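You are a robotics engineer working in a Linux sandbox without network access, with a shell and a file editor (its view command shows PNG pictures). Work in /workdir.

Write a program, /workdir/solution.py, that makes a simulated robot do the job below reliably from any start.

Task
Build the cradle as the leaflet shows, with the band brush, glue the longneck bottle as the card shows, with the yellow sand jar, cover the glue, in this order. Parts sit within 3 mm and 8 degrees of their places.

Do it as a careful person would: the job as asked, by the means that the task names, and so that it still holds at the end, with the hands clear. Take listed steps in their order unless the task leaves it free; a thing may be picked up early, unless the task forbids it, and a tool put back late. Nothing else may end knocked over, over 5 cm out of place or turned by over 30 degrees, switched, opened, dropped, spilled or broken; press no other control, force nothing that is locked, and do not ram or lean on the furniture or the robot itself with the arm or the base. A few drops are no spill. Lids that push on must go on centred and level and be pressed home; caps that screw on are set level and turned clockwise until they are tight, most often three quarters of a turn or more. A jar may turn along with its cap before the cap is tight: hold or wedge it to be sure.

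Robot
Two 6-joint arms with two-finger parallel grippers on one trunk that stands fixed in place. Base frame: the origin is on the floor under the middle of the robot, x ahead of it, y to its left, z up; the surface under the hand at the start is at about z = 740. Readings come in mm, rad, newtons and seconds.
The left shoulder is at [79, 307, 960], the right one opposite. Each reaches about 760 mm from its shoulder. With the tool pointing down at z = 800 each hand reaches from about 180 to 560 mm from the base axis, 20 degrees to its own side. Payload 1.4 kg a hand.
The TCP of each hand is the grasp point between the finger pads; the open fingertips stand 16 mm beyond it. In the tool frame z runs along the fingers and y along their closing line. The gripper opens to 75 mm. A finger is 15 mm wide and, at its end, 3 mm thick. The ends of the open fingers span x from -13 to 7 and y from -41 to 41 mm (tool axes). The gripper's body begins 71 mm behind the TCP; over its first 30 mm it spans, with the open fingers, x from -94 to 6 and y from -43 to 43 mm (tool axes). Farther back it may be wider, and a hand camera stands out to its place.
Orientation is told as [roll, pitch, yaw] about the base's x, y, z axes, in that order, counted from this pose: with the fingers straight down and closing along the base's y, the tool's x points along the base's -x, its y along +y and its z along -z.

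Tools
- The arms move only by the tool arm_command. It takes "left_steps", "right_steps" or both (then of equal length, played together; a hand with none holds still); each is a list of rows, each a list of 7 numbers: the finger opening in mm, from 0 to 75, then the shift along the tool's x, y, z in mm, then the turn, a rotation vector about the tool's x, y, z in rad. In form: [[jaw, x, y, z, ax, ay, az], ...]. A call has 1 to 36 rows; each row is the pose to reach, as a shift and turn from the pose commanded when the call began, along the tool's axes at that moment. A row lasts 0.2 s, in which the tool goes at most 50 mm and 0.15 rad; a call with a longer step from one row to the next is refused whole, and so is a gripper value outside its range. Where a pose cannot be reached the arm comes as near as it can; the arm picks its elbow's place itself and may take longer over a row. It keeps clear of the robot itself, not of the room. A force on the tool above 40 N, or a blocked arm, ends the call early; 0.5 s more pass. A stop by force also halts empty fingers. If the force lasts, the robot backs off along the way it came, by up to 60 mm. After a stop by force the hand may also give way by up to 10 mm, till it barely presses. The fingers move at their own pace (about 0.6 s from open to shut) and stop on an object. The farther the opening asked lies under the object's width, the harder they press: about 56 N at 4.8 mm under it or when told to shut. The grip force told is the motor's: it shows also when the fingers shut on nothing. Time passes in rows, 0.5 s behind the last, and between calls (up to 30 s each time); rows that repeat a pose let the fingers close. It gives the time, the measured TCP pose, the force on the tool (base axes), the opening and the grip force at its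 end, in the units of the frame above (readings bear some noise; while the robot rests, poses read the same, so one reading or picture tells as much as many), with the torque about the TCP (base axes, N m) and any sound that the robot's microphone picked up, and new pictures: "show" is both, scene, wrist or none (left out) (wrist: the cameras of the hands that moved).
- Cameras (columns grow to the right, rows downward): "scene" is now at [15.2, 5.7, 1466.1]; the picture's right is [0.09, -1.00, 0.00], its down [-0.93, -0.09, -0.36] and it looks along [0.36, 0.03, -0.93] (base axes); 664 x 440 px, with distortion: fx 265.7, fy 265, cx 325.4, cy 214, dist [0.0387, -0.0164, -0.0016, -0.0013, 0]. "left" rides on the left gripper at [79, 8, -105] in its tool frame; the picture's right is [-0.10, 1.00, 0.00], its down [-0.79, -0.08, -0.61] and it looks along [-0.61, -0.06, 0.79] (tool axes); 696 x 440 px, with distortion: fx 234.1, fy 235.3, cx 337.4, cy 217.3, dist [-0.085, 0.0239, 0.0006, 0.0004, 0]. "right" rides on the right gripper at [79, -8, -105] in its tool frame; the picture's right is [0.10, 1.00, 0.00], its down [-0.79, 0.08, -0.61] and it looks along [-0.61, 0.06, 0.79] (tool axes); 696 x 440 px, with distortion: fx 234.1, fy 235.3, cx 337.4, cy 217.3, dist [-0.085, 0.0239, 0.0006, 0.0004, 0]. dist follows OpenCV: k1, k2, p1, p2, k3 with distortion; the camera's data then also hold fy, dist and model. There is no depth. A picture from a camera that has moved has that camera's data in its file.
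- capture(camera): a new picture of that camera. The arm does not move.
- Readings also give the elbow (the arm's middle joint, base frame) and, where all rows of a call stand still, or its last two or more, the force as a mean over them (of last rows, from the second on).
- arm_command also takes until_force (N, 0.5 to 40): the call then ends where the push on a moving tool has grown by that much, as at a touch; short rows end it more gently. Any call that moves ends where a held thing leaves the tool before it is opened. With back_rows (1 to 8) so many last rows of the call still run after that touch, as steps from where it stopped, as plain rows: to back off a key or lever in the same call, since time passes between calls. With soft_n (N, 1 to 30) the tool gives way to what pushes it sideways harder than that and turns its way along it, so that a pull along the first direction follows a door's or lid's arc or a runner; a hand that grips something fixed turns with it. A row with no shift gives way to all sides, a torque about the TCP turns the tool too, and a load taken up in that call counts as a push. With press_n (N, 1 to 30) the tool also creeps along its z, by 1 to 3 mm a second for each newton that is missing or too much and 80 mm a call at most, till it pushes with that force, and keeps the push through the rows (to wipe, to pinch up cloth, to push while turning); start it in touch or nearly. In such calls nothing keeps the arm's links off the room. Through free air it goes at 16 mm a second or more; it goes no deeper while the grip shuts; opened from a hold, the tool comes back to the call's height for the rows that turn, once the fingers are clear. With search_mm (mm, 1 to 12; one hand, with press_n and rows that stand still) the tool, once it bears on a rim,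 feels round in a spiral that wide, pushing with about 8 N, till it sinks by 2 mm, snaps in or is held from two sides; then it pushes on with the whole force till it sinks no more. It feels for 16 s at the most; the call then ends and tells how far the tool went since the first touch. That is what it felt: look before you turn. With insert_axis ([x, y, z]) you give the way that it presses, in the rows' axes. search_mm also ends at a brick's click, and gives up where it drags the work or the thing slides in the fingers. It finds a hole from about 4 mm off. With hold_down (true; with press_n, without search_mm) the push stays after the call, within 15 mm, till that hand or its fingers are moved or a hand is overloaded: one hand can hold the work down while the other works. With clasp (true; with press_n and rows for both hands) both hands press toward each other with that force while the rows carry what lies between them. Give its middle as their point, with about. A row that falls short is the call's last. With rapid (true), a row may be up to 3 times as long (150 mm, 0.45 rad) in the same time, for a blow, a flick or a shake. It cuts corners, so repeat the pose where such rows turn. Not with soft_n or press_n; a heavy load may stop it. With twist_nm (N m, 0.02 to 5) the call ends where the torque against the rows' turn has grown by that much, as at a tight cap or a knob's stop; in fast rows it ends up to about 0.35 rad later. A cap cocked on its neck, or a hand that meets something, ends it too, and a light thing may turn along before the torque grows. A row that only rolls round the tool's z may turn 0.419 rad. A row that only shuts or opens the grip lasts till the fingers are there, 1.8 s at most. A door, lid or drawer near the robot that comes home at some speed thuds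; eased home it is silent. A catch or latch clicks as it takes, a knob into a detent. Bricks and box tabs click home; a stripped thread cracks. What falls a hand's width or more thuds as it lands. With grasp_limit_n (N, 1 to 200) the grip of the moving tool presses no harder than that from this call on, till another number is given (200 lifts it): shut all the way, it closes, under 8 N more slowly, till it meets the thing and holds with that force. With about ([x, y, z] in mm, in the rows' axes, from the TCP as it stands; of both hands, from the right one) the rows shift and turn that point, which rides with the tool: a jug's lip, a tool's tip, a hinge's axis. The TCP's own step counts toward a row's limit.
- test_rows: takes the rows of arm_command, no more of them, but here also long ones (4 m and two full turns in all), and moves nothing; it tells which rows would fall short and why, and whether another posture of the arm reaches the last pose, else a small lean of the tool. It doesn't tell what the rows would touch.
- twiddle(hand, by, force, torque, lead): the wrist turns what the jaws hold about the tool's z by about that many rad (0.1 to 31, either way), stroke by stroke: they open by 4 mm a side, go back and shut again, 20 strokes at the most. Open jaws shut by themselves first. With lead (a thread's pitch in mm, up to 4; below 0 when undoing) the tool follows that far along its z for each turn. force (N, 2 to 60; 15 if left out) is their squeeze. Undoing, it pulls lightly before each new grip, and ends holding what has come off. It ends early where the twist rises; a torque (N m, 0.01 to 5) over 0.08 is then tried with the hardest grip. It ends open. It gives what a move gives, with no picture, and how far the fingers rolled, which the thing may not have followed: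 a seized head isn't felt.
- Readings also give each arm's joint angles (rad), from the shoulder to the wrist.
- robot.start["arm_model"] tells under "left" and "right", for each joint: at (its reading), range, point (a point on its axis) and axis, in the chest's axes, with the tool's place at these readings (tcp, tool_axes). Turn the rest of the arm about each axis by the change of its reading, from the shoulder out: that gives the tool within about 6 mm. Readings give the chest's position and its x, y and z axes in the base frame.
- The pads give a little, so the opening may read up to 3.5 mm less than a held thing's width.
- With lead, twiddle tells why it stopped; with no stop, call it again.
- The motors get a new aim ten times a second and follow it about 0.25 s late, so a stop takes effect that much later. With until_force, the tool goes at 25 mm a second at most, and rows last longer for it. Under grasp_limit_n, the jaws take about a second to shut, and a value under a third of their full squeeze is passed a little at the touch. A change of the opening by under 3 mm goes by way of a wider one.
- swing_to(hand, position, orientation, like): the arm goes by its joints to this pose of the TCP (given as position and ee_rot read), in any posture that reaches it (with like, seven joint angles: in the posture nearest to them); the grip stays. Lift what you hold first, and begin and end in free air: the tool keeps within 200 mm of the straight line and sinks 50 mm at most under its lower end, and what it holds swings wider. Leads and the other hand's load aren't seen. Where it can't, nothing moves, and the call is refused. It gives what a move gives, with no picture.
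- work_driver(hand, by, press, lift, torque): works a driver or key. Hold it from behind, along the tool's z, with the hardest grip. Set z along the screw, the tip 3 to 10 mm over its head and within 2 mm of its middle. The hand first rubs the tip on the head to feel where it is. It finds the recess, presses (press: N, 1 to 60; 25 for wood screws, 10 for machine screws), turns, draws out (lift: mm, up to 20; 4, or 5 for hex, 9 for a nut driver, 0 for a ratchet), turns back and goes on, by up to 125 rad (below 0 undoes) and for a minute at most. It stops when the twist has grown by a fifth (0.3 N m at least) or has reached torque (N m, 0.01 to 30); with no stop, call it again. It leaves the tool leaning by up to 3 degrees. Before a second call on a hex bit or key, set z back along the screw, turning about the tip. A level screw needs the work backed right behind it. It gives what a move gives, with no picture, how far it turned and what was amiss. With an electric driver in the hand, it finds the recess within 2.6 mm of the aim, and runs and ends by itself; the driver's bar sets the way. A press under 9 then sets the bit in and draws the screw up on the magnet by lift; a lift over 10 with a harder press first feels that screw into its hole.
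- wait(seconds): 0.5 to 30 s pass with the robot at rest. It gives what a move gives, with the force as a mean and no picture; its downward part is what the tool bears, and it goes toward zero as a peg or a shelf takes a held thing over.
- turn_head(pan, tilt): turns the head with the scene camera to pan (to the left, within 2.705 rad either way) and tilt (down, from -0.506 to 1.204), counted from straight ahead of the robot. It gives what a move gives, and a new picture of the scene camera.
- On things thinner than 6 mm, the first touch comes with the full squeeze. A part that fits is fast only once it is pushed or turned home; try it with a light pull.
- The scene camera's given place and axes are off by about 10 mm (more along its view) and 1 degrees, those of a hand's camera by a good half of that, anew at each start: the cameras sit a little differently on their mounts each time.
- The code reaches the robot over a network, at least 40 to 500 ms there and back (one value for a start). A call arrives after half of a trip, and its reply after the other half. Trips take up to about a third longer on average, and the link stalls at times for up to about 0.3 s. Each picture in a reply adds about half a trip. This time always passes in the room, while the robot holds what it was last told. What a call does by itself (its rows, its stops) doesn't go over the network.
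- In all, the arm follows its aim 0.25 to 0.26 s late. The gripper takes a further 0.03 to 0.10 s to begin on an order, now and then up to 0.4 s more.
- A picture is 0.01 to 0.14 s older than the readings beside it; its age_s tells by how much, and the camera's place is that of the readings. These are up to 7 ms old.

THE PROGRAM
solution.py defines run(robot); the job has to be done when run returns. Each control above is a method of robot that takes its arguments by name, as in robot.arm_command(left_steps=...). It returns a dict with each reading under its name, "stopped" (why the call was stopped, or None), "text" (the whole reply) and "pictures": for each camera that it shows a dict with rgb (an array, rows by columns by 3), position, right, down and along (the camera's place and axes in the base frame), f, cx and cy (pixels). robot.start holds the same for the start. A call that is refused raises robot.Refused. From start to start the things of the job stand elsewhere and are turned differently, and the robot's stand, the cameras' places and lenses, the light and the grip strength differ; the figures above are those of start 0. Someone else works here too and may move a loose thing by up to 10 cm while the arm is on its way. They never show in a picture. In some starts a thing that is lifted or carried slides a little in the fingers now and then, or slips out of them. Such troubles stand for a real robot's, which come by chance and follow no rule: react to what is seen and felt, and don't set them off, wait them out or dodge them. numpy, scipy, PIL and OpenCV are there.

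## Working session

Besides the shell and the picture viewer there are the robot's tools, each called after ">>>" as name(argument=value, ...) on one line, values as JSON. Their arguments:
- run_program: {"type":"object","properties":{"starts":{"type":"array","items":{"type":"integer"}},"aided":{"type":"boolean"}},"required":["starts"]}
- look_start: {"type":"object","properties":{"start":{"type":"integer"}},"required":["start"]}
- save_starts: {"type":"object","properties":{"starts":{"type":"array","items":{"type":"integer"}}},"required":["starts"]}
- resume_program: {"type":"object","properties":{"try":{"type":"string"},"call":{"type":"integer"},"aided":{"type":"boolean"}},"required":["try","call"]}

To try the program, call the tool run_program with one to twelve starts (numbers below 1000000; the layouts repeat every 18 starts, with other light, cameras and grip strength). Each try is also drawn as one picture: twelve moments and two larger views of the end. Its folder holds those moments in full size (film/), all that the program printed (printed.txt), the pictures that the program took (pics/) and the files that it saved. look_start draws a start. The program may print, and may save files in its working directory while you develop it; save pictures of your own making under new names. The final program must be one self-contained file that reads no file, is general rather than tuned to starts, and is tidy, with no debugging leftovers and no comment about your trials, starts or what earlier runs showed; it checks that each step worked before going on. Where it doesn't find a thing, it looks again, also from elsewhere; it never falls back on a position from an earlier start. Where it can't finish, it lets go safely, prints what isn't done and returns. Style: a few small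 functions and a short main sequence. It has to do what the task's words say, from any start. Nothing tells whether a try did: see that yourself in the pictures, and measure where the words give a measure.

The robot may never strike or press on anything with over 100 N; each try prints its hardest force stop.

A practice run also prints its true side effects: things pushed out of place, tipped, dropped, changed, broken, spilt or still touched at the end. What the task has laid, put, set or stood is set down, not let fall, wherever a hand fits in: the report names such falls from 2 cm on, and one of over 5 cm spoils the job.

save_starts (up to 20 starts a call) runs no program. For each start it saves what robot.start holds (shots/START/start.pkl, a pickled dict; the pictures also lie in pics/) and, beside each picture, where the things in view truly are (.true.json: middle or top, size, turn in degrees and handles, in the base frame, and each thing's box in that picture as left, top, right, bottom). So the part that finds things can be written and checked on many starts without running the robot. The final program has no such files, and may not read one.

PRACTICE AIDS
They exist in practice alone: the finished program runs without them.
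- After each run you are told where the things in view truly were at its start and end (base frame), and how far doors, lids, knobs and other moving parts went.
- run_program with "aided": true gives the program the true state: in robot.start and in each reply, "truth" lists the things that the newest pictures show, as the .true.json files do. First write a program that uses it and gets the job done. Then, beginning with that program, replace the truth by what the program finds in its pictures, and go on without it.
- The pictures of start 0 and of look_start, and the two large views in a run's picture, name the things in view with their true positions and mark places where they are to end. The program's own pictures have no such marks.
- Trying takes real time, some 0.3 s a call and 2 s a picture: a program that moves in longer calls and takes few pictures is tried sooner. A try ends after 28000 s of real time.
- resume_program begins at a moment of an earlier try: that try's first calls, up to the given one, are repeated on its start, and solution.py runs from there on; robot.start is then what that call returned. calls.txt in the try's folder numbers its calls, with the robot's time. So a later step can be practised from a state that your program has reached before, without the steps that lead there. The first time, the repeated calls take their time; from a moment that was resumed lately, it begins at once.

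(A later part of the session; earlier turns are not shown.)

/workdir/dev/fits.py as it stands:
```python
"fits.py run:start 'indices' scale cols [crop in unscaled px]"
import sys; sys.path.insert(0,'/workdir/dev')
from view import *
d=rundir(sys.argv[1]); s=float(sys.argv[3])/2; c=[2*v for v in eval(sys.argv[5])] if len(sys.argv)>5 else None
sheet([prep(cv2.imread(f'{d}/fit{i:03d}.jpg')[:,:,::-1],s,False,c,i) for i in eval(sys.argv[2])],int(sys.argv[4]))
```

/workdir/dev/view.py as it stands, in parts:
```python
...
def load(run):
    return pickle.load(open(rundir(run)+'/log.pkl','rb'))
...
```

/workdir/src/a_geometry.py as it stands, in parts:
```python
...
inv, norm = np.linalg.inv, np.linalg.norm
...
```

```bash
cd /workdir && cut -c1-330 runs/009_start5/out.txt | head -70
```

```text
  fit1 [2 t=3] gripper 1 0.89  moved [-0.3  0.8 11.8 -0.3  0.1  0.2] truth 
  fit2 [4 t=8] gripper 1 0.89  moved [ 1.1 -3.5  2.5  0.5 -0.4  0.1] truth 
===== cheek
  easiest grip the cheek 4.65
  fit3 [7 t=13] cheek+parts tray 8 0.82  moved [ 4.1 -6.4  3.6 -1.6 -1.3  0.8] truth [-1.2 -0.6  0. ]
  easiest grip the cheek 4.75
  fit4 [9 t=16] cheek 1 0.88  moved [-0.3 -0.2  0.1 -0.   0.3 -0.1] truth [-1.3 -0.5  0. ]
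  fit5 [11 t=19] cheek 1 0.75  moved [-1.1  0.9  1.2 -0.1  0.2  0. ] truth [-1.4 -0.8 -0. ]
  fit6 [16 t=24] cheek+gripper 2 0.68  moved [-0.3 -0.6 -0.5 -0.1  1.6 -1.4] truth [-1.3 -0.2 -0.3]
in hand [   5.      0.25   31.96  123.06 -120.37   -8.92] 8.1
  easiest seat 2.63
hover [-1.37 -3.53 43.5  -0.59  0.25 -0.13] F [-4.2, 3.9, 0.0] aim-m [ -2.96  29.13 -28.08 -17.22  -9.14  15.95]
  fit7 [18 t=30] bed+cheek 2 0.74  moved [ 4.1 -0.1  0.4  0.2 -0.2  0.9] truth [-1.9  0.1 -0. ]
seen [ 4.42 -3.84 43.55  0.01 -0.44 -0.85] F [-3.3, 3.8, -0.5] aim-m [ -2.96  29.13 -28.08  -8.22  -9.14  13.95]
low [ 1.46 -0.56 16.49  0.39 -0.07 -0.05] F [-1.6, 1.1, 2.7] aim-m [  6.13  36.41   6.5  -12.86  10.19  13.08]
  fit8 [20 t=33] bed+cheek 2 0.74  moved [-0.6  0.5 -0.1 -0.  -0.1 -0.2] truth [-1.7  0.4 -0. ]
seen [ 0.94  0.39 16.81  0.44 -0.32  0.17] F [-1.7, 0.5, 3.7] aim-m [  6.13  36.41   6.5  -12.86  10.19  13.08]
trim [-0.08  0.23 16.93  0.47 -0.1  -0.07] F [0.5, 0.6, -0.1] aim-m [ -1.69   0.1    0.07  13.49 -13.07  -0.68]
  fit9 [25 t=38] bed+cheek 2 0.73  moved [ 0.   0.4  0.   0.  -0.  -0. ] truth [-1.5  0.4 -0. ]
seen [-0.    0.7  16.93  0.56 -0.2  -0.01] F [1.2, 0.4, 0.1] aim-m [ -1.69   0.1    0.07  13.49 -13.07  -0.68]
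down [ 0.55  0.68 15.93  0.48 -0.28 -0.03] F [-2.0, 4.1, 4.3] aim-m [  0.31  52.23 -21.13 -24.1  -14.77  -0.69]
  fit10 [27 t=40] bed+cheek 2 0.75  moved [-0.3  0.4 -0.5  0.1  0.  -0. ] truth [-1.5  0.5 -0. ]
seen [ 0.3   1.18 16.32  0.6  -0.33  0.02] F [-2.7, 4.2, 3.3] aim-m [ -1.69  52.23 -21.13 -24.1  -14.77  -0.69]
   [28 t=58] arm_command {'the left tool went since the first touch': [0.5, -0.8, -2.2]}
time_s: 58.3
left_position: [386.6, -68.7, 790.1]
left_ee_rot: [0.007, -0.142, -0.014]
left_wrist_force: [-5.7, 6.2, 8.4]
left_mean force: [-1.3, 2.4, 8.76]
left_wrist_torque: [0.05, -0.25, 0.01]
left_gripper_width: 7.8
left_finger_force: 54.8
left_joint angles: [0.819, 1.079, 0.0, 0.932, 1.037, 1.6
searched [-1.45  4.37 14.23  1.38  0.29 -0.32] F [-1.3, 0.8, 2.3] aim-m [ 0.  2.  0. -1. -2.  1.]
  fit11 [30 t=60] bed+cheek 2 0.59  moved [ 1.  -0.7  0.6 -0.  -0.  -0. ] truth [-1.4  0.3 -0. ]
seen [ 0.02  4.12 14.16  1.46  0.14 -0.26] F [-0.1, 0.1, 1.8] aim-m [ 0.  2.  2. -3. -2.  1.]
  fit12 [34 t=65] cheek+bed 2 0.81  moved [-0.3 -0.6 -3.6  0.9 -0.8  0.1] truth [-1.9  0.5 -4.2]
released [ 0.02  2.44 11.17  2.31 -0.65 -0.31] F [-0.7, 0.6, -1.7] aim-m [ -3.05 -33.55 -24.97  13.11  11.46  14.1 ]
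===== cheek
  easiest grip the cheek 4.73
  fit13 [36 t=70] cheek+parts tray 7 0.81  moved [ 2.3 -0.3 -0.3  0.2 -0.2 -0.3] truth [-3.   0.9  0. ]
  easiest grip the cheek 4.62
  fit14 [38 t=72] cheek 1 0.86  moved [-2.3 -0.1  0.3  0.   0.3  0.1] truth [-3.   0.6  0. ]
  fit15 [40 t=75] cheek 1 0.71  moved [-0.2 -0.   0.   0.   0.1  0.1] truth [-3.   0.5  0. ]
  fit16 [44 t=80] cheek+gripper 2 0.73  moved [ 0.2 -0.   0.4 -0.  -0.3  0.7] truth [-2.   0.1  0.2]
in hand [   5.43    0.39   29.22  121.21 -122.45  -10.84] 8.1
  easiest seat 2.39
hover [-0.72  1.26 44.5  -0.05  0.23 -0.1 ] F [-0.3, -0.1, 1.1] aim-m [ -5.84  18.82  22.05 -21.15 -14.05  18.92]
  fit17 [46 t=86] bed+cheek 2 0.79  moved [ 0.3 -0.1 -0.7  0.1 -0.1 -0. ] truth [-2.1  0.2 -0. ]
seen [ 1.04  0.87 44.91  0.04 -0.03 -0.17] F [-0.8, 1.3, 0.6] aim-m [ -3.84  18.82  20.05 -15.15 -12.05  18.92]
low [ 0.69  0.85 14.26  0.34 -0.27 -0.13] F [0.0, -0.2, 1.8] aim-m [-0.29 28.48  8.37 -7.58 -0.86 18.17]
  fit18 [48 t=88] bed+cheek 2 0.85  moved [ 0.3 -0.3  0.2  0.  -0.1  0.1] truth [-2.2  0.2 -0. ]
seen [ 0.09 -0.43 11.11  0.1  -0.05  0.02] F [-1.3, 1.7, 1.9] aim-m [ 0.71 21.48 10.37 -7.58 -2.86 14.17]
trim [ 0.26 -0.57 11.11  0.04 -0.1   0.01] F [0.3, -0.5, -0.3] aim-m [  0.71  -2.35  -1.87 -15.44 -11.13   0.7 ]
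  fit19 [53 t=93] bed+cheek 2 0.87  moved [-0.2 -0.  -0.1  0.   0.   0. ] truth [-2.2  0.2 -0. ]
seen [ 0.03 -0.61 11.19  0.06 -0.08  0.01] F [-0.4, 0.1, 0.0] aim-m [  0.71  -2.35  -1.87 -15.44 -11.13   0.7 ]
down [-0.8  -1.16  5.31 -0.22  0.23  0.02] F [-0.9, 1.0, 0.8] aim-m [  0.71  24.34   0.17 -18.42  -2.85   0.7 ]
  fit20 [55 t=96] bed+cheek 2 0.86  moved [ 0.3  0.3 -0.5  0.  -0.  -0. ] truth [-2.2  0.2 -0. ]
seen [-0.38 -0.64  4.17 -0.19  0.23  0.04] F [-1.5, 1.7, 1.3] aim-m [  0.71  20.34   0.17 -14.42  -2.85   0.7 ]
   [56 t=114] arm_command {'the left tool went since the first touch': [0.1, -0.5, 0.1]}
time_s: 113.7
left_position: [386.8, 20.9, 775.5]
left_ee_rot: [0.028, -0.127, -0.035]
left_wrist_force: [1.7, 0.6, 9.3]
left_mean force: [-1.72, 1.55, 9.07]
left_wrist_torque: [-0.03, -0.24, 0.0]
left_gripper_width: 8.1
left_finger_force: 54.9
left_joint angles: [0.682, 0.853, 0.0, 1.426, 0.777, 1.
searched [-0.13  0.54  2.67 -0.13  0.85  0.24] F [-0.8, 0.0, 3.9] aim-m [0. 1. 0. 0. 0. 2.]
```

```bash
cd /workdir && for s in 5 23; do grep -E '^(=====|seen|trim|down|searched|released|low)|went' runs/009_start$s/out.txt | cut -c1-150 | awk '/^seen/{print prev, $0; next} /^(=====|released)|went/{print} {prev=$1}'; done; python3 dev/fits.py 9:5 "[3,4,5,6,7,9,11,12,45]" 1.6 3 "(190,180,520,440)"
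```

```text
===== cheek
===== seen [ 4.42 -3.84 43.55  0.01 -0.44 -0.85] F [-3.3, 3.8, -0.5] aim-m [ -2.96  29.13 -28.08  -8.22  -9.14  13.95]
low seen [ 0.94  0.39 16.81  0.44 -0.32  0.17] F [-1.7, 0.5, 3.7] aim-m [  6.13  36.41   6.5  -12.86  10.19  13.08]
trim seen [-0.    0.7  16.93  0.56 -0.2  -0.01] F [1.2, 0.4, 0.1] aim-m [ -1.69   0.1    0.07  13.49 -13.07  -0.68]
down seen [ 0.3   1.18 16.32  0.6  -0.33  0.02] F [-2.7, 4.2, 3.3] aim-m [ -1.69  52.23 -21.13 -24.1  -14.77  -0.69]
   [28 t=58] arm_command {'the left tool went since the first touch': [0.5, -0.8, -2.2]}
searched seen [ 0.02  4.12 14.16  1.46  0.14 -0.26] F [-0.1, 0.1, 1.8] aim-m [ 0.  2.  2. -3. -2.  1.]
released [ 0.02  2.44 11.17  2.31 -0.65 -0.31] F [-0.7, 0.6, -1.7] aim-m [ -3.05 -33.55 -24.97  13.11  11.46  14.1 ]
===== cheek
===== seen [ 1.04  0.87 44.91  0.04 -0.03 -0.17] F [-0.8, 1.3, 0.6] aim-m [ -3.84  18.82  20.05 -15.15 -12.05  18.92]
low seen [ 0.09 -0.43 11.11  0.1  -0.05  0.02] F [-1.3, 1.7, 1.9] aim-m [ 0.71 21.48 10.37 -7.58 -2.86 14.17]
trim seen [ 0.03 -0.61 11.19  0.06 -0.08  0.01] F [-0.4, 0.1, 0.0] aim-m [  0.71  -2.35  -1.87 -15.44 -11.13   0.7 ]
down seen [-0.38 -0.64  4.17 -0.19  0.23  0.04] F [-1.5, 1.7, 1.3] aim-m [  0.71  20.34   0.17 -14.42  -2.85   0.7 ]
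   [56 t=114] arm_command {'the left tool went since the first touch': [0.1, -0.5, 0.1]}
searched seen [-0.3  -0.28  2.3  -0.14  0.9   0.26] F [-0.8, 1.1, 2.0] aim-m [-1.  1.  0.  0.  0.  2.]
released [-0.23 -0.3   1.89  0.23  0.43  0.03] F [-0.1, 0.1, -1.6] aim-m [ -5.14 -35.34 -15.27   4.36  10.1   12.51]
===== fork
===== seen [ 2.56  1.21 48.44  0.33 -0.31  0.24] F [3.0, -1.7, -0.7] aim-m [ -1.93 -29.88  16.28 -18.19  10.99   8.2 ]
low seen [ 0.1   1.36 15.51  0.31 -0.05 -0.07] F [-0.1, -0.2, 0.4] aim-m [  8.1   23.86  15.09 -17.32   8.4  -15.04]
trim seen [-0.65 -0.68 15.23 -0.03  0.   -0.06] F [0.9, -1.0, 0.2] aim-m [-2.3  -2.2  -1.84 11.6   0.58  0.31]
down seen [ 0.71  2.48 10.84  0.37 -0.22 -0.02] F [-0.3, 2.3, 6.8] aim-m [ -2.3   30.53  19.6  -25.6    0.59  16.34]
   [83 t=165] arm_command {'the left tool went since the first touch': [0.1, -0.5, -0.5]}
searched seen [ 0.16  3.46 10.47  1.58  1.01  0.56] F [-0.2, 0.2, 1.8] aim-m [ 0.  0.  2.  0. -6.  0.]
released [ 0.03  3.09  9.96  1.98 -0.1   0.84] F [0.9, 0.6, -1.6] aim-m [ -5.22 -27.21 -19.28  12.11  10.97  11.31]
===== guard
===== seen [ 1.45  0.11 42.5   0.19 -0.27  0.22] F [-0.2, -0.7, 0.4] aim-m [  7.31  13.1    8.76 -13.89   9.99  16.14]
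low seen [ 0.11  0.87 19.68  0.1   0.22 -0.17] F [-0.6, -0.5, 5.3] aim-m [  0.94  29.94  20.46 -35.06   3.36 -15.28]
trim seen [-0.3   0.66 19.5   0.28  0.2  -0.07] F [-0.6, -1.3, 10.5] aim-m [ 12.87  39.98  27.07 -39.74  -2.29  -0.76]
down seen [-0.68  0.45 19.44  0.19  0.29 -0.01] F [-1.5, -1.8, 14.2] aim-m [ -1.29  59.19  38.71 -65.91   7.1   -0.76]
   [110 t=223] arm_command {'the left tool went since the first touch': [-0.9, -1.0, -1.7]}
searched seen [-2.51 -0.42 18.25 -1.14  2.09  0.02] F [-0.1, 0.6, 3.2] aim-m [ 2.  1.  0.  0. -1.  1.]
released [ 0.23 -0.58 18.42 -0.79  5.91 -0.36] F [0.8, -0.9, -0.6] aim-m [  6.47 -23.79 -19.84   9.74 -11.88 -16.68]
===== cheek
===== seen [ 4.18 -1.37 45.64  0.16 -0.42 -1.18] F [-3.0, 2.7, 0.5] aim-m [ -6.77  28.85 -22.83  -6.91  -8.73  12.33]
low seen [-0.49  2.47 14.71  0.23 -0.2   0.01] F [0.0, -0.1, 1.0] aim-m [  3.52  24.3   18.49 -14.4   11.03  16.36]
trim seen [-0.86 -0.87 14.86 -0.63 -0.32 -0.03] F [-1.1, 1.5, 0.1] aim-m [ -0.68  -2.5   -1.92   7.61 -10.76   0.73]
down seen [ 0.64  0.97 10.58  0.07 -0.01  0.1 ] F [-0.5, 1.3, 4.1] aim-m [-10.2   30.03  16.86 -27.65  10.76  14.36]
searched seen [ 0.14 -0.53  1.66  0.4  -0.1   0.04] F [-0.3, 0.2, -0.2] aim-m [-2.  0.  2.  0.  0.  0.]
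released [ 0.06 -0.58  1.53  0.47  0.11  0.23] F [-0.2, -0.2, -1.3] aim-m [ -5.58 -45.3   -2.07   1.87  10.25  16.08]
===== cheek
===== seen [ 1.5  -2.51 46.7  -0.13 -0.46  0.06] F [-0.7, 0.2, 0.7] aim-m [ -3.11  26.15  10.32 -14.59  13.35  13.4 ]
low seen [-1.95 -0.07 11.68 -0.08  0.37 -0.07] F [-1.0, 0.9, 0.8] aim-m [  5.58  22.     6.11  -8.92   9.37 -11.66]
trim seen [-1.08 -0.83 11.79 -0.32  0.04  0.1 ] F [-0.9, 0.1, -1.1] aim-m [-2.29 -0.35 -1.86 11.46  0.14 -1.31]
down seen [-0.39 -0.35  4.35 -0.12  0.39 -0.04] F [-0.2, 0.1, 1.0] aim-m [ -4.99  20.62  10.79 -17.33   7.59  -1.31]
   [53 t=106] arm_command {'the left tool went since the first touch': [0.1, -0.5, -0.1]}
searched seen [-0.35  0.58  1.64  0.78  1.11  0.29] F [0.6, 0.8, 1.9] aim-m [-2.  2.  2. -2. -2.  0.]
released [-0.02  0.3   1.42  0.47  0.04  0.11] F [0.5, 0.2, -1.5] aim-m [ -6.   -36.75 -12.38   4.87  10.82  14.87]
===== fork
===== seen [ 3.03  0.8  47.71  0.27 -0.11 -0.25] F [3.5, -0.8, -1.0] aim-m [ -2.84 -32.84  12.01 -12.79   9.09  14.33]
low seen [-0.46  0.54 13.01  0.21 -0.2   0.23] F [-0.7, 0.0, 1.0] aim-m [ 5.72 24.75  4.23 -4.67 -1.44 -1.29]
trim seen [ 0.01 -0.07 12.8   0.11 -0.45  0.01] F [0.9, 0.7, -0.2] aim-m [ -0.69  -1.2   -1.83  17.43 -12.98 -14.68]
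down seen [ 0.06  0.04 10.08  0.27 -0.1   0.11] F [-2.4, 1.7, 4.0] aim-m [ -7.61  35.9   -1.8  -18.78   7.82  16.02]
   [78 t=160] arm_command {'the left tool went since the first touch': [0.0, -0.4, 0.1]}
searched seen [-0.09 -0.62  1.66  0.26  0.7   0.24] F [0.0, -1.0, 0.9] aim-m [-2.  2.  0. -1. -1.  0.]
released [ 0.28 -0.34  1.67  0.51 -0.29  0.62] F [0.2, -0.1, -1.7] aim-m [ -5.2  -32.01 -18.32  13.17  10.58  16.28]
===== guard
===== seen [ 0.82  0.59 45.02  0.33 -0.3   0.11] F [-0.1, -0.2, 0.2] aim-m [ -4.39  16.01  13.88 -19.12 -11.18 -14.34]
low seen [ 0.57 -0.83 11.46 -0.14 -0.02  0.06] F [-1.3, 0.4, 1.9] aim-m [-5.46 17.52  3.68 -5.15  8.36 -0.7 ]
trim seen [-0.25 -1.12 11.45 -0.22  0.12  0.09] F [-0.4, -0.3, -0.7] aim-m [  2.71  -2.13   0.15  11.1  -13.75  -0.7 ]
down seen [-0.92 -0.07 10.86 -0.01  0.21  0.1 ] F [-1.2, 0.3, 3.8] aim-m [  0.71  27.68  14.47 -25.6  -14.23  -0.7 ]
searched seen [-1.11 -0.05  1.73 -0.13 -0.09  0.97] F [-0.3, -0.2, 0.9] aim-m [ 0.  0.  0. -2.  0.  0.]
released [-0.07 -0.16  2.01 -0.11  0.08  0.39] F [-0.3, -0.6, -2.1] aim-m [  3.31 -29.92 -13.93   5.83  -8.47 -11.66][ WARN:0@0.054] global loadsave.cpp:275 findDecoder imread_('/workdir/runs/009_start5/fit045.jpg'): can't open/read file: check file path/integrity
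Traceback (most recent call last):
  File "/workdir/dev/fits.py", line 5, in <module>
    sheet([prep(cv2.imread(f'{d}/fit{i:03d}.jpg')[:,:,::-1],s,False,c,i) for i in eval(sys.argv[2])],int(sys.argv[4]))
                ~~~~~~~~~~~~~~~~~~~~~~~~~~~~~~~~~^^^^^^^^^^
TypeError: 'NoneType' object is not subscriptable
```

View /workdir/tmp/v.png

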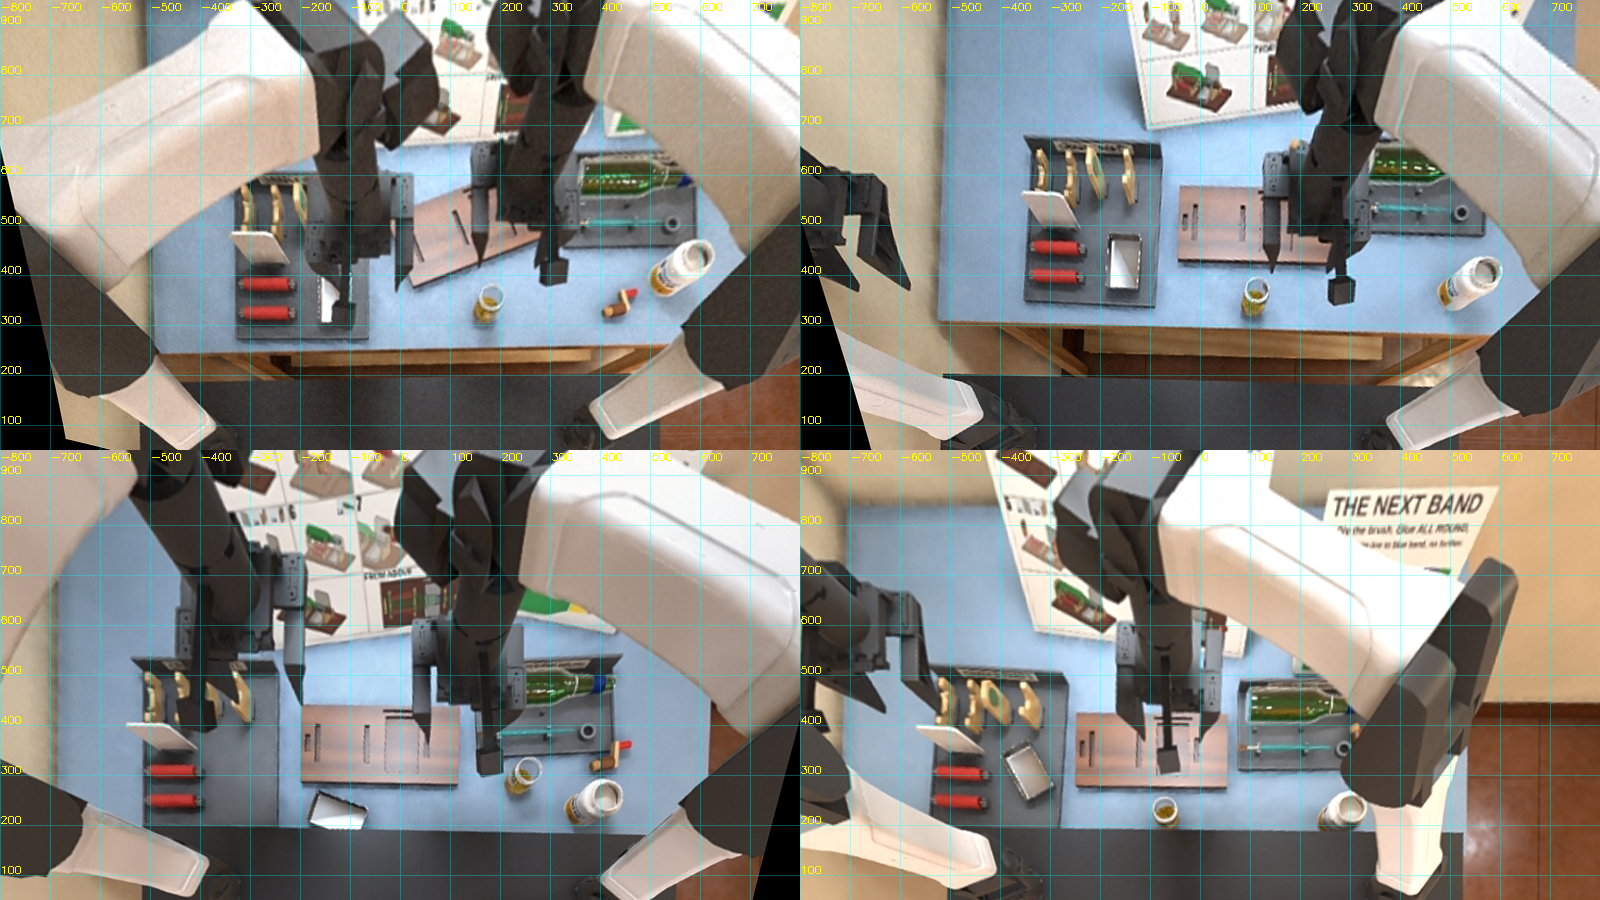

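```bash
cd /workdir && sed -i '1a import os\nif os.path.exists("/workdir/tmp/v.png"): os.remove("/workdir/tmp/v.png")' dev/view.py && python3 dev/fits.py 9:5 "[3,4,6,9,11,12,30,40,42]" 1.5 3 "(190,180,520,440)"
```

```text
(no output)
```

View /workdir/tmp/v.png

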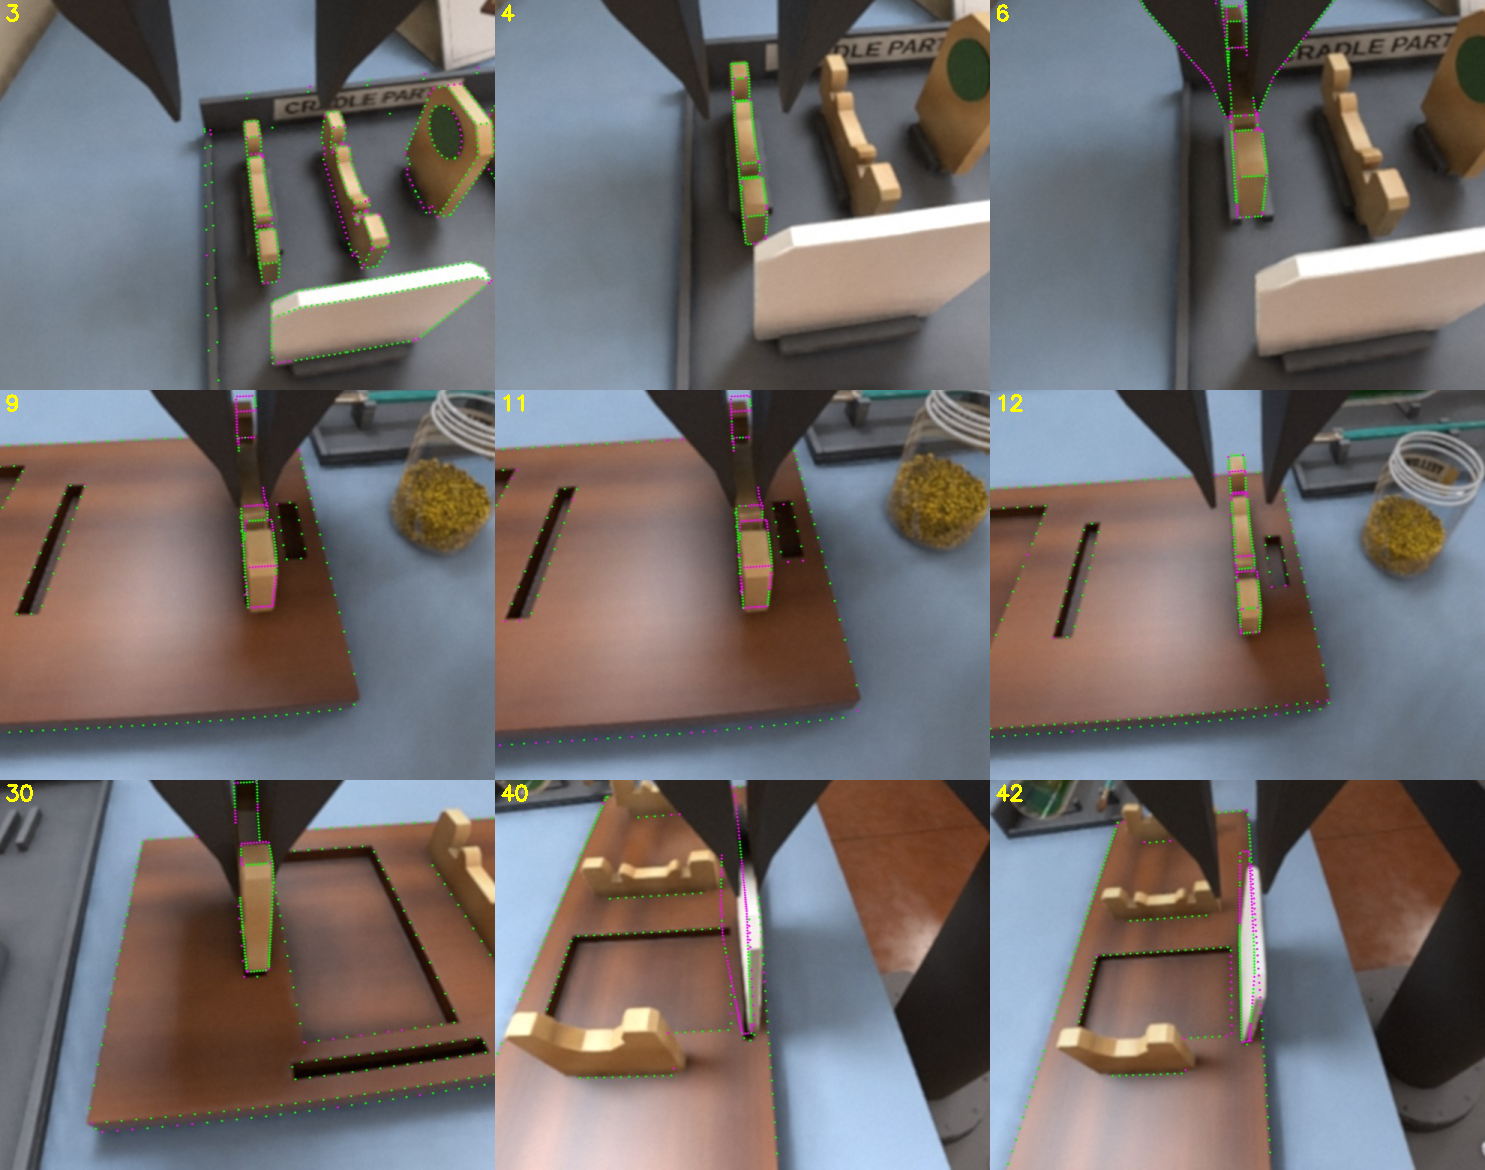

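View /workdir/runs/009_start5/film.png

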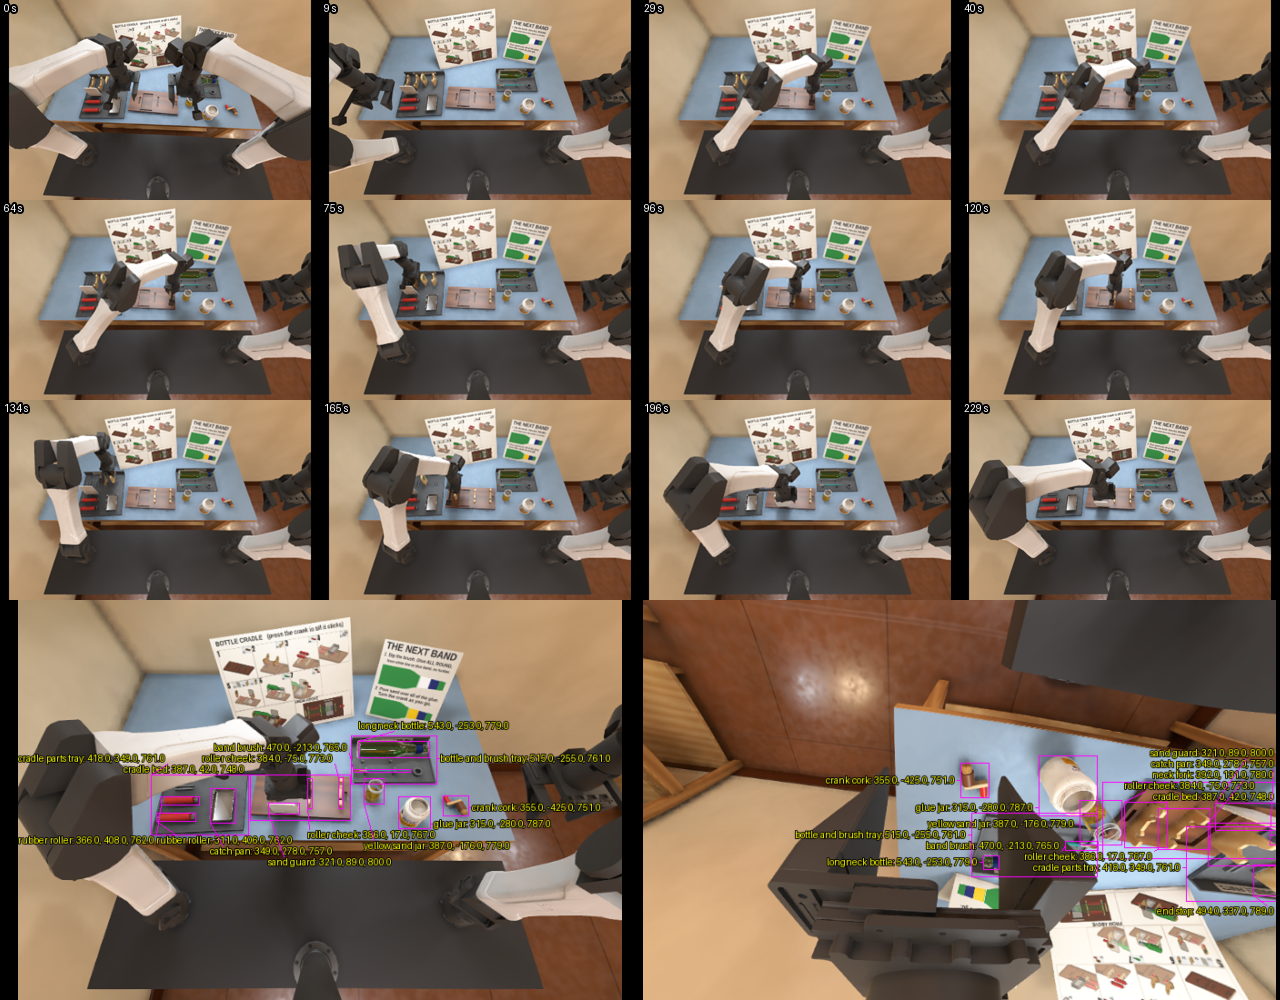

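```bash
cd /workdir && cat > dev/slips.py <<'E'
import sys; sys.path.insert(0,'/workdir/dev')
from view import *
np.set_printoptions(suppress=True,precision=1,linewidth=200)
NAMES={'bed':'cradle bed','cheek':'roller cheek','roller':'rubber roller','end stop':'end stop','fork':'neck fork','pan':'catch pan','guard':'sand guard','bottle':'longneck bottle','crank':'crank cork','brush':'band brush','sand jar':'yellow sand jar','glue jar':'glue jar'}
for run in sys.argv[1:]:
    prev=None
    for r in load(run):
        if not r.get('held'):
            if prev is not None and r.get('hand')==hand: prev=None
            continue
        if r['args'].get('show') is None: continue
        T=[t for t in r['truth'] if t['name']==NAMES[r['held']]]
        if not T: continue
        t=min(T,key=lambda t:np.linalg.norm(t['centre']-r['tool'][:3,3])); p=(np.linalg.inv(r['tool'])@np.r_[t['centre'],1])[:3]; hand=r['hand']
        if prev is None or np.linalg.norm(p-prev)>2.5: print(run,r['n'],r['time_s'],r['held'],p,'' if prev is None else ('SLID',p-prev),t['yaw'],t['tilt'],r[hand+'_gripper_width'],'down',-r['tool'][2,:3].round(2))
        prev=p
E
python3 dev/slips.py 9:5 9:23; python3 - <<'E'
import sys; sys.path.insert(0,'/workdir/dev')
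from view import *
L=load('9:5')
print(L[20]['truth'][0]); print(L[20]['text'])
q=np.array([r['left_joint angles'] for r in L if 'left_joint angles' in r])
for j in (0,1,3,4,5,6):
    S=np.arange(1.2,4,.0001); z=abs(np.exp(2j*np.pi*np.unique(q[:,j])[:,None]*1000/S).mean(0)); print(j,S[z.argmax()],z.max())
E
```

```text
9:5 16 24.5 cheek [ 2.8 -0.4 11.2]  -88.0 1 8.1 down [ 0.2 -0.   1. ]
9:5 18 30.3 cheek [ 5.5 -1.4 16.2] ('SLID', array([ 2.7, -1. ,  5. ])) -93.0 3 7.8 down [0.2 0.  1. ]
9:5 20 33.1 cheek [ 3.8  0.9 15.4] ('SLID', array([-1.7,  2.3, -0.9])) -92.0 2 7.8 down [0.2 0.  1. ]
9:5 30 60.1 cheek [ 6.7 -1.1 16.1] ('SLID', array([ 2.9, -2.3,  0.3])) -92.0 3 7.8 down [0.2 0.  1. ]
9:5 44 79.9 cheek [3.5 0.6 8.2]  -87.0 0 8.1 down [0.2 0.  1. ]
9:5 72 134.9 fork [2.5 1.6 6. ]  -87.0 0 8.4 down [0.2 0.  1. ]
9:5 98 185.6 guard [ 4.7  2.  31.5]  -87.0 0 4.2 down [0.2 0.  1. ]
9:5 100 194.1 guard [ 5.  -1.8 39.7] ('SLID', array([ 0.2, -3.8,  8.1])) 91.0 3 4.2 down [ 0.2 -0.   1. ]
9:23 15 25.3 cheek [2.  0.7 7.9]  -87.0 0 8.2 down [0.2 0.  1. ]
9:23 23 40.0 cheek [ 4.2 -1.3  9.1] ('SLID', array([ 1. , -2.3, -0.7])) -92.0 1 8.2 down [0.2 0.  1. ]
9:23 41 71.1 cheek [4.7 0.6 9. ]  -88.0 1 8.2 down [ 0.2 -0.   1. ]
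9:23 69 129.7 fork [3.1 2.  6.1]  -87.0 0 8.4 down [0.2 0.  1. ]
9:23 73 136.6 fork [1.5 2.2 7.6] ('SLID', array([-0.4,  2.4,  1.7])) -92.0 1 8.4 down [0.2 0.  1. ]
9:23 97 188.0 guard [ 5.6  3.7 32.3]  -87.0 0 4.0 down [0.2 0.  1. ]
9:23 99 196.4 guard [ 5.3 -2.3 33.8] ('SLID', array([-0.3, -6. ,  1.5])) 86.0 1 4.0 down [0.2 0.  1. ]
{'name': 'cradle bed', 'centre': [387.0, 42.0, 748.0], 'size': [300.0, 144.0, 16.0], 'yaw': 87.0, 'tilt': 0, 'foot_top_z': [740.0, 756.0]}
time_s: 33.1
left_position: [385.7, -67.7, 793.6]
left_ee_rot: [-0.003, -0.13, 0.005]
left_wrist_force: [-1.7, 0.5, 3.7]
left_mean force: [-0.67, 0.71, 4.07]
left_wrist_torque: [0.0, 0.13, 0.0]
left_gripper_width: 7.8
left_finger_force: 55.0
left_joint angles: [0.812, 1.07, 0.0, 0.937, 1.044, 1.662, 0.813]
left_elbow: [232.9, 117.1, 1087.1]
right_position: [229.2, -474.6, 974.3]
right_ee_rot: [-0.021, 0.019, -0.002]
right_wrist_force: [1.3, -1.3, 0.7]
right_mean force: [1.99, -0.58, 0.66]
right_wrist_torque: [-0.01, 0.03, 0.0]
right_gripper_width: 75.0
right_finger_force: 0.0
right_joint angles: [-0.67, 0.016, 0.0, 1.836, 1.292, 1.599, -0.668]
right_elbow: [78.9, -315.0, 1223.9]
left joints allow a turn about the tool's z of: [2.967, -1.222]
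chest position: [-0.1, -0.1, 959.9]
chest axes: [[1.0, 0.0, 0.0001], [0.0, 1.0, 0.0], [-0.0001, 0.0, 1.0]]
head pan, tilt: [0.0, 1.098]
0 2.340999999999874 0.5148308418385424
1 2.3419999999998744 0.5319493510972993
3 1.7453999999999399 0.5155203487615907
4 2.342599999999874 0.5550645349866137
5 2.341799999999874 0.5250887492580619
6 2.3414999999998742 0.5908981020675939
```

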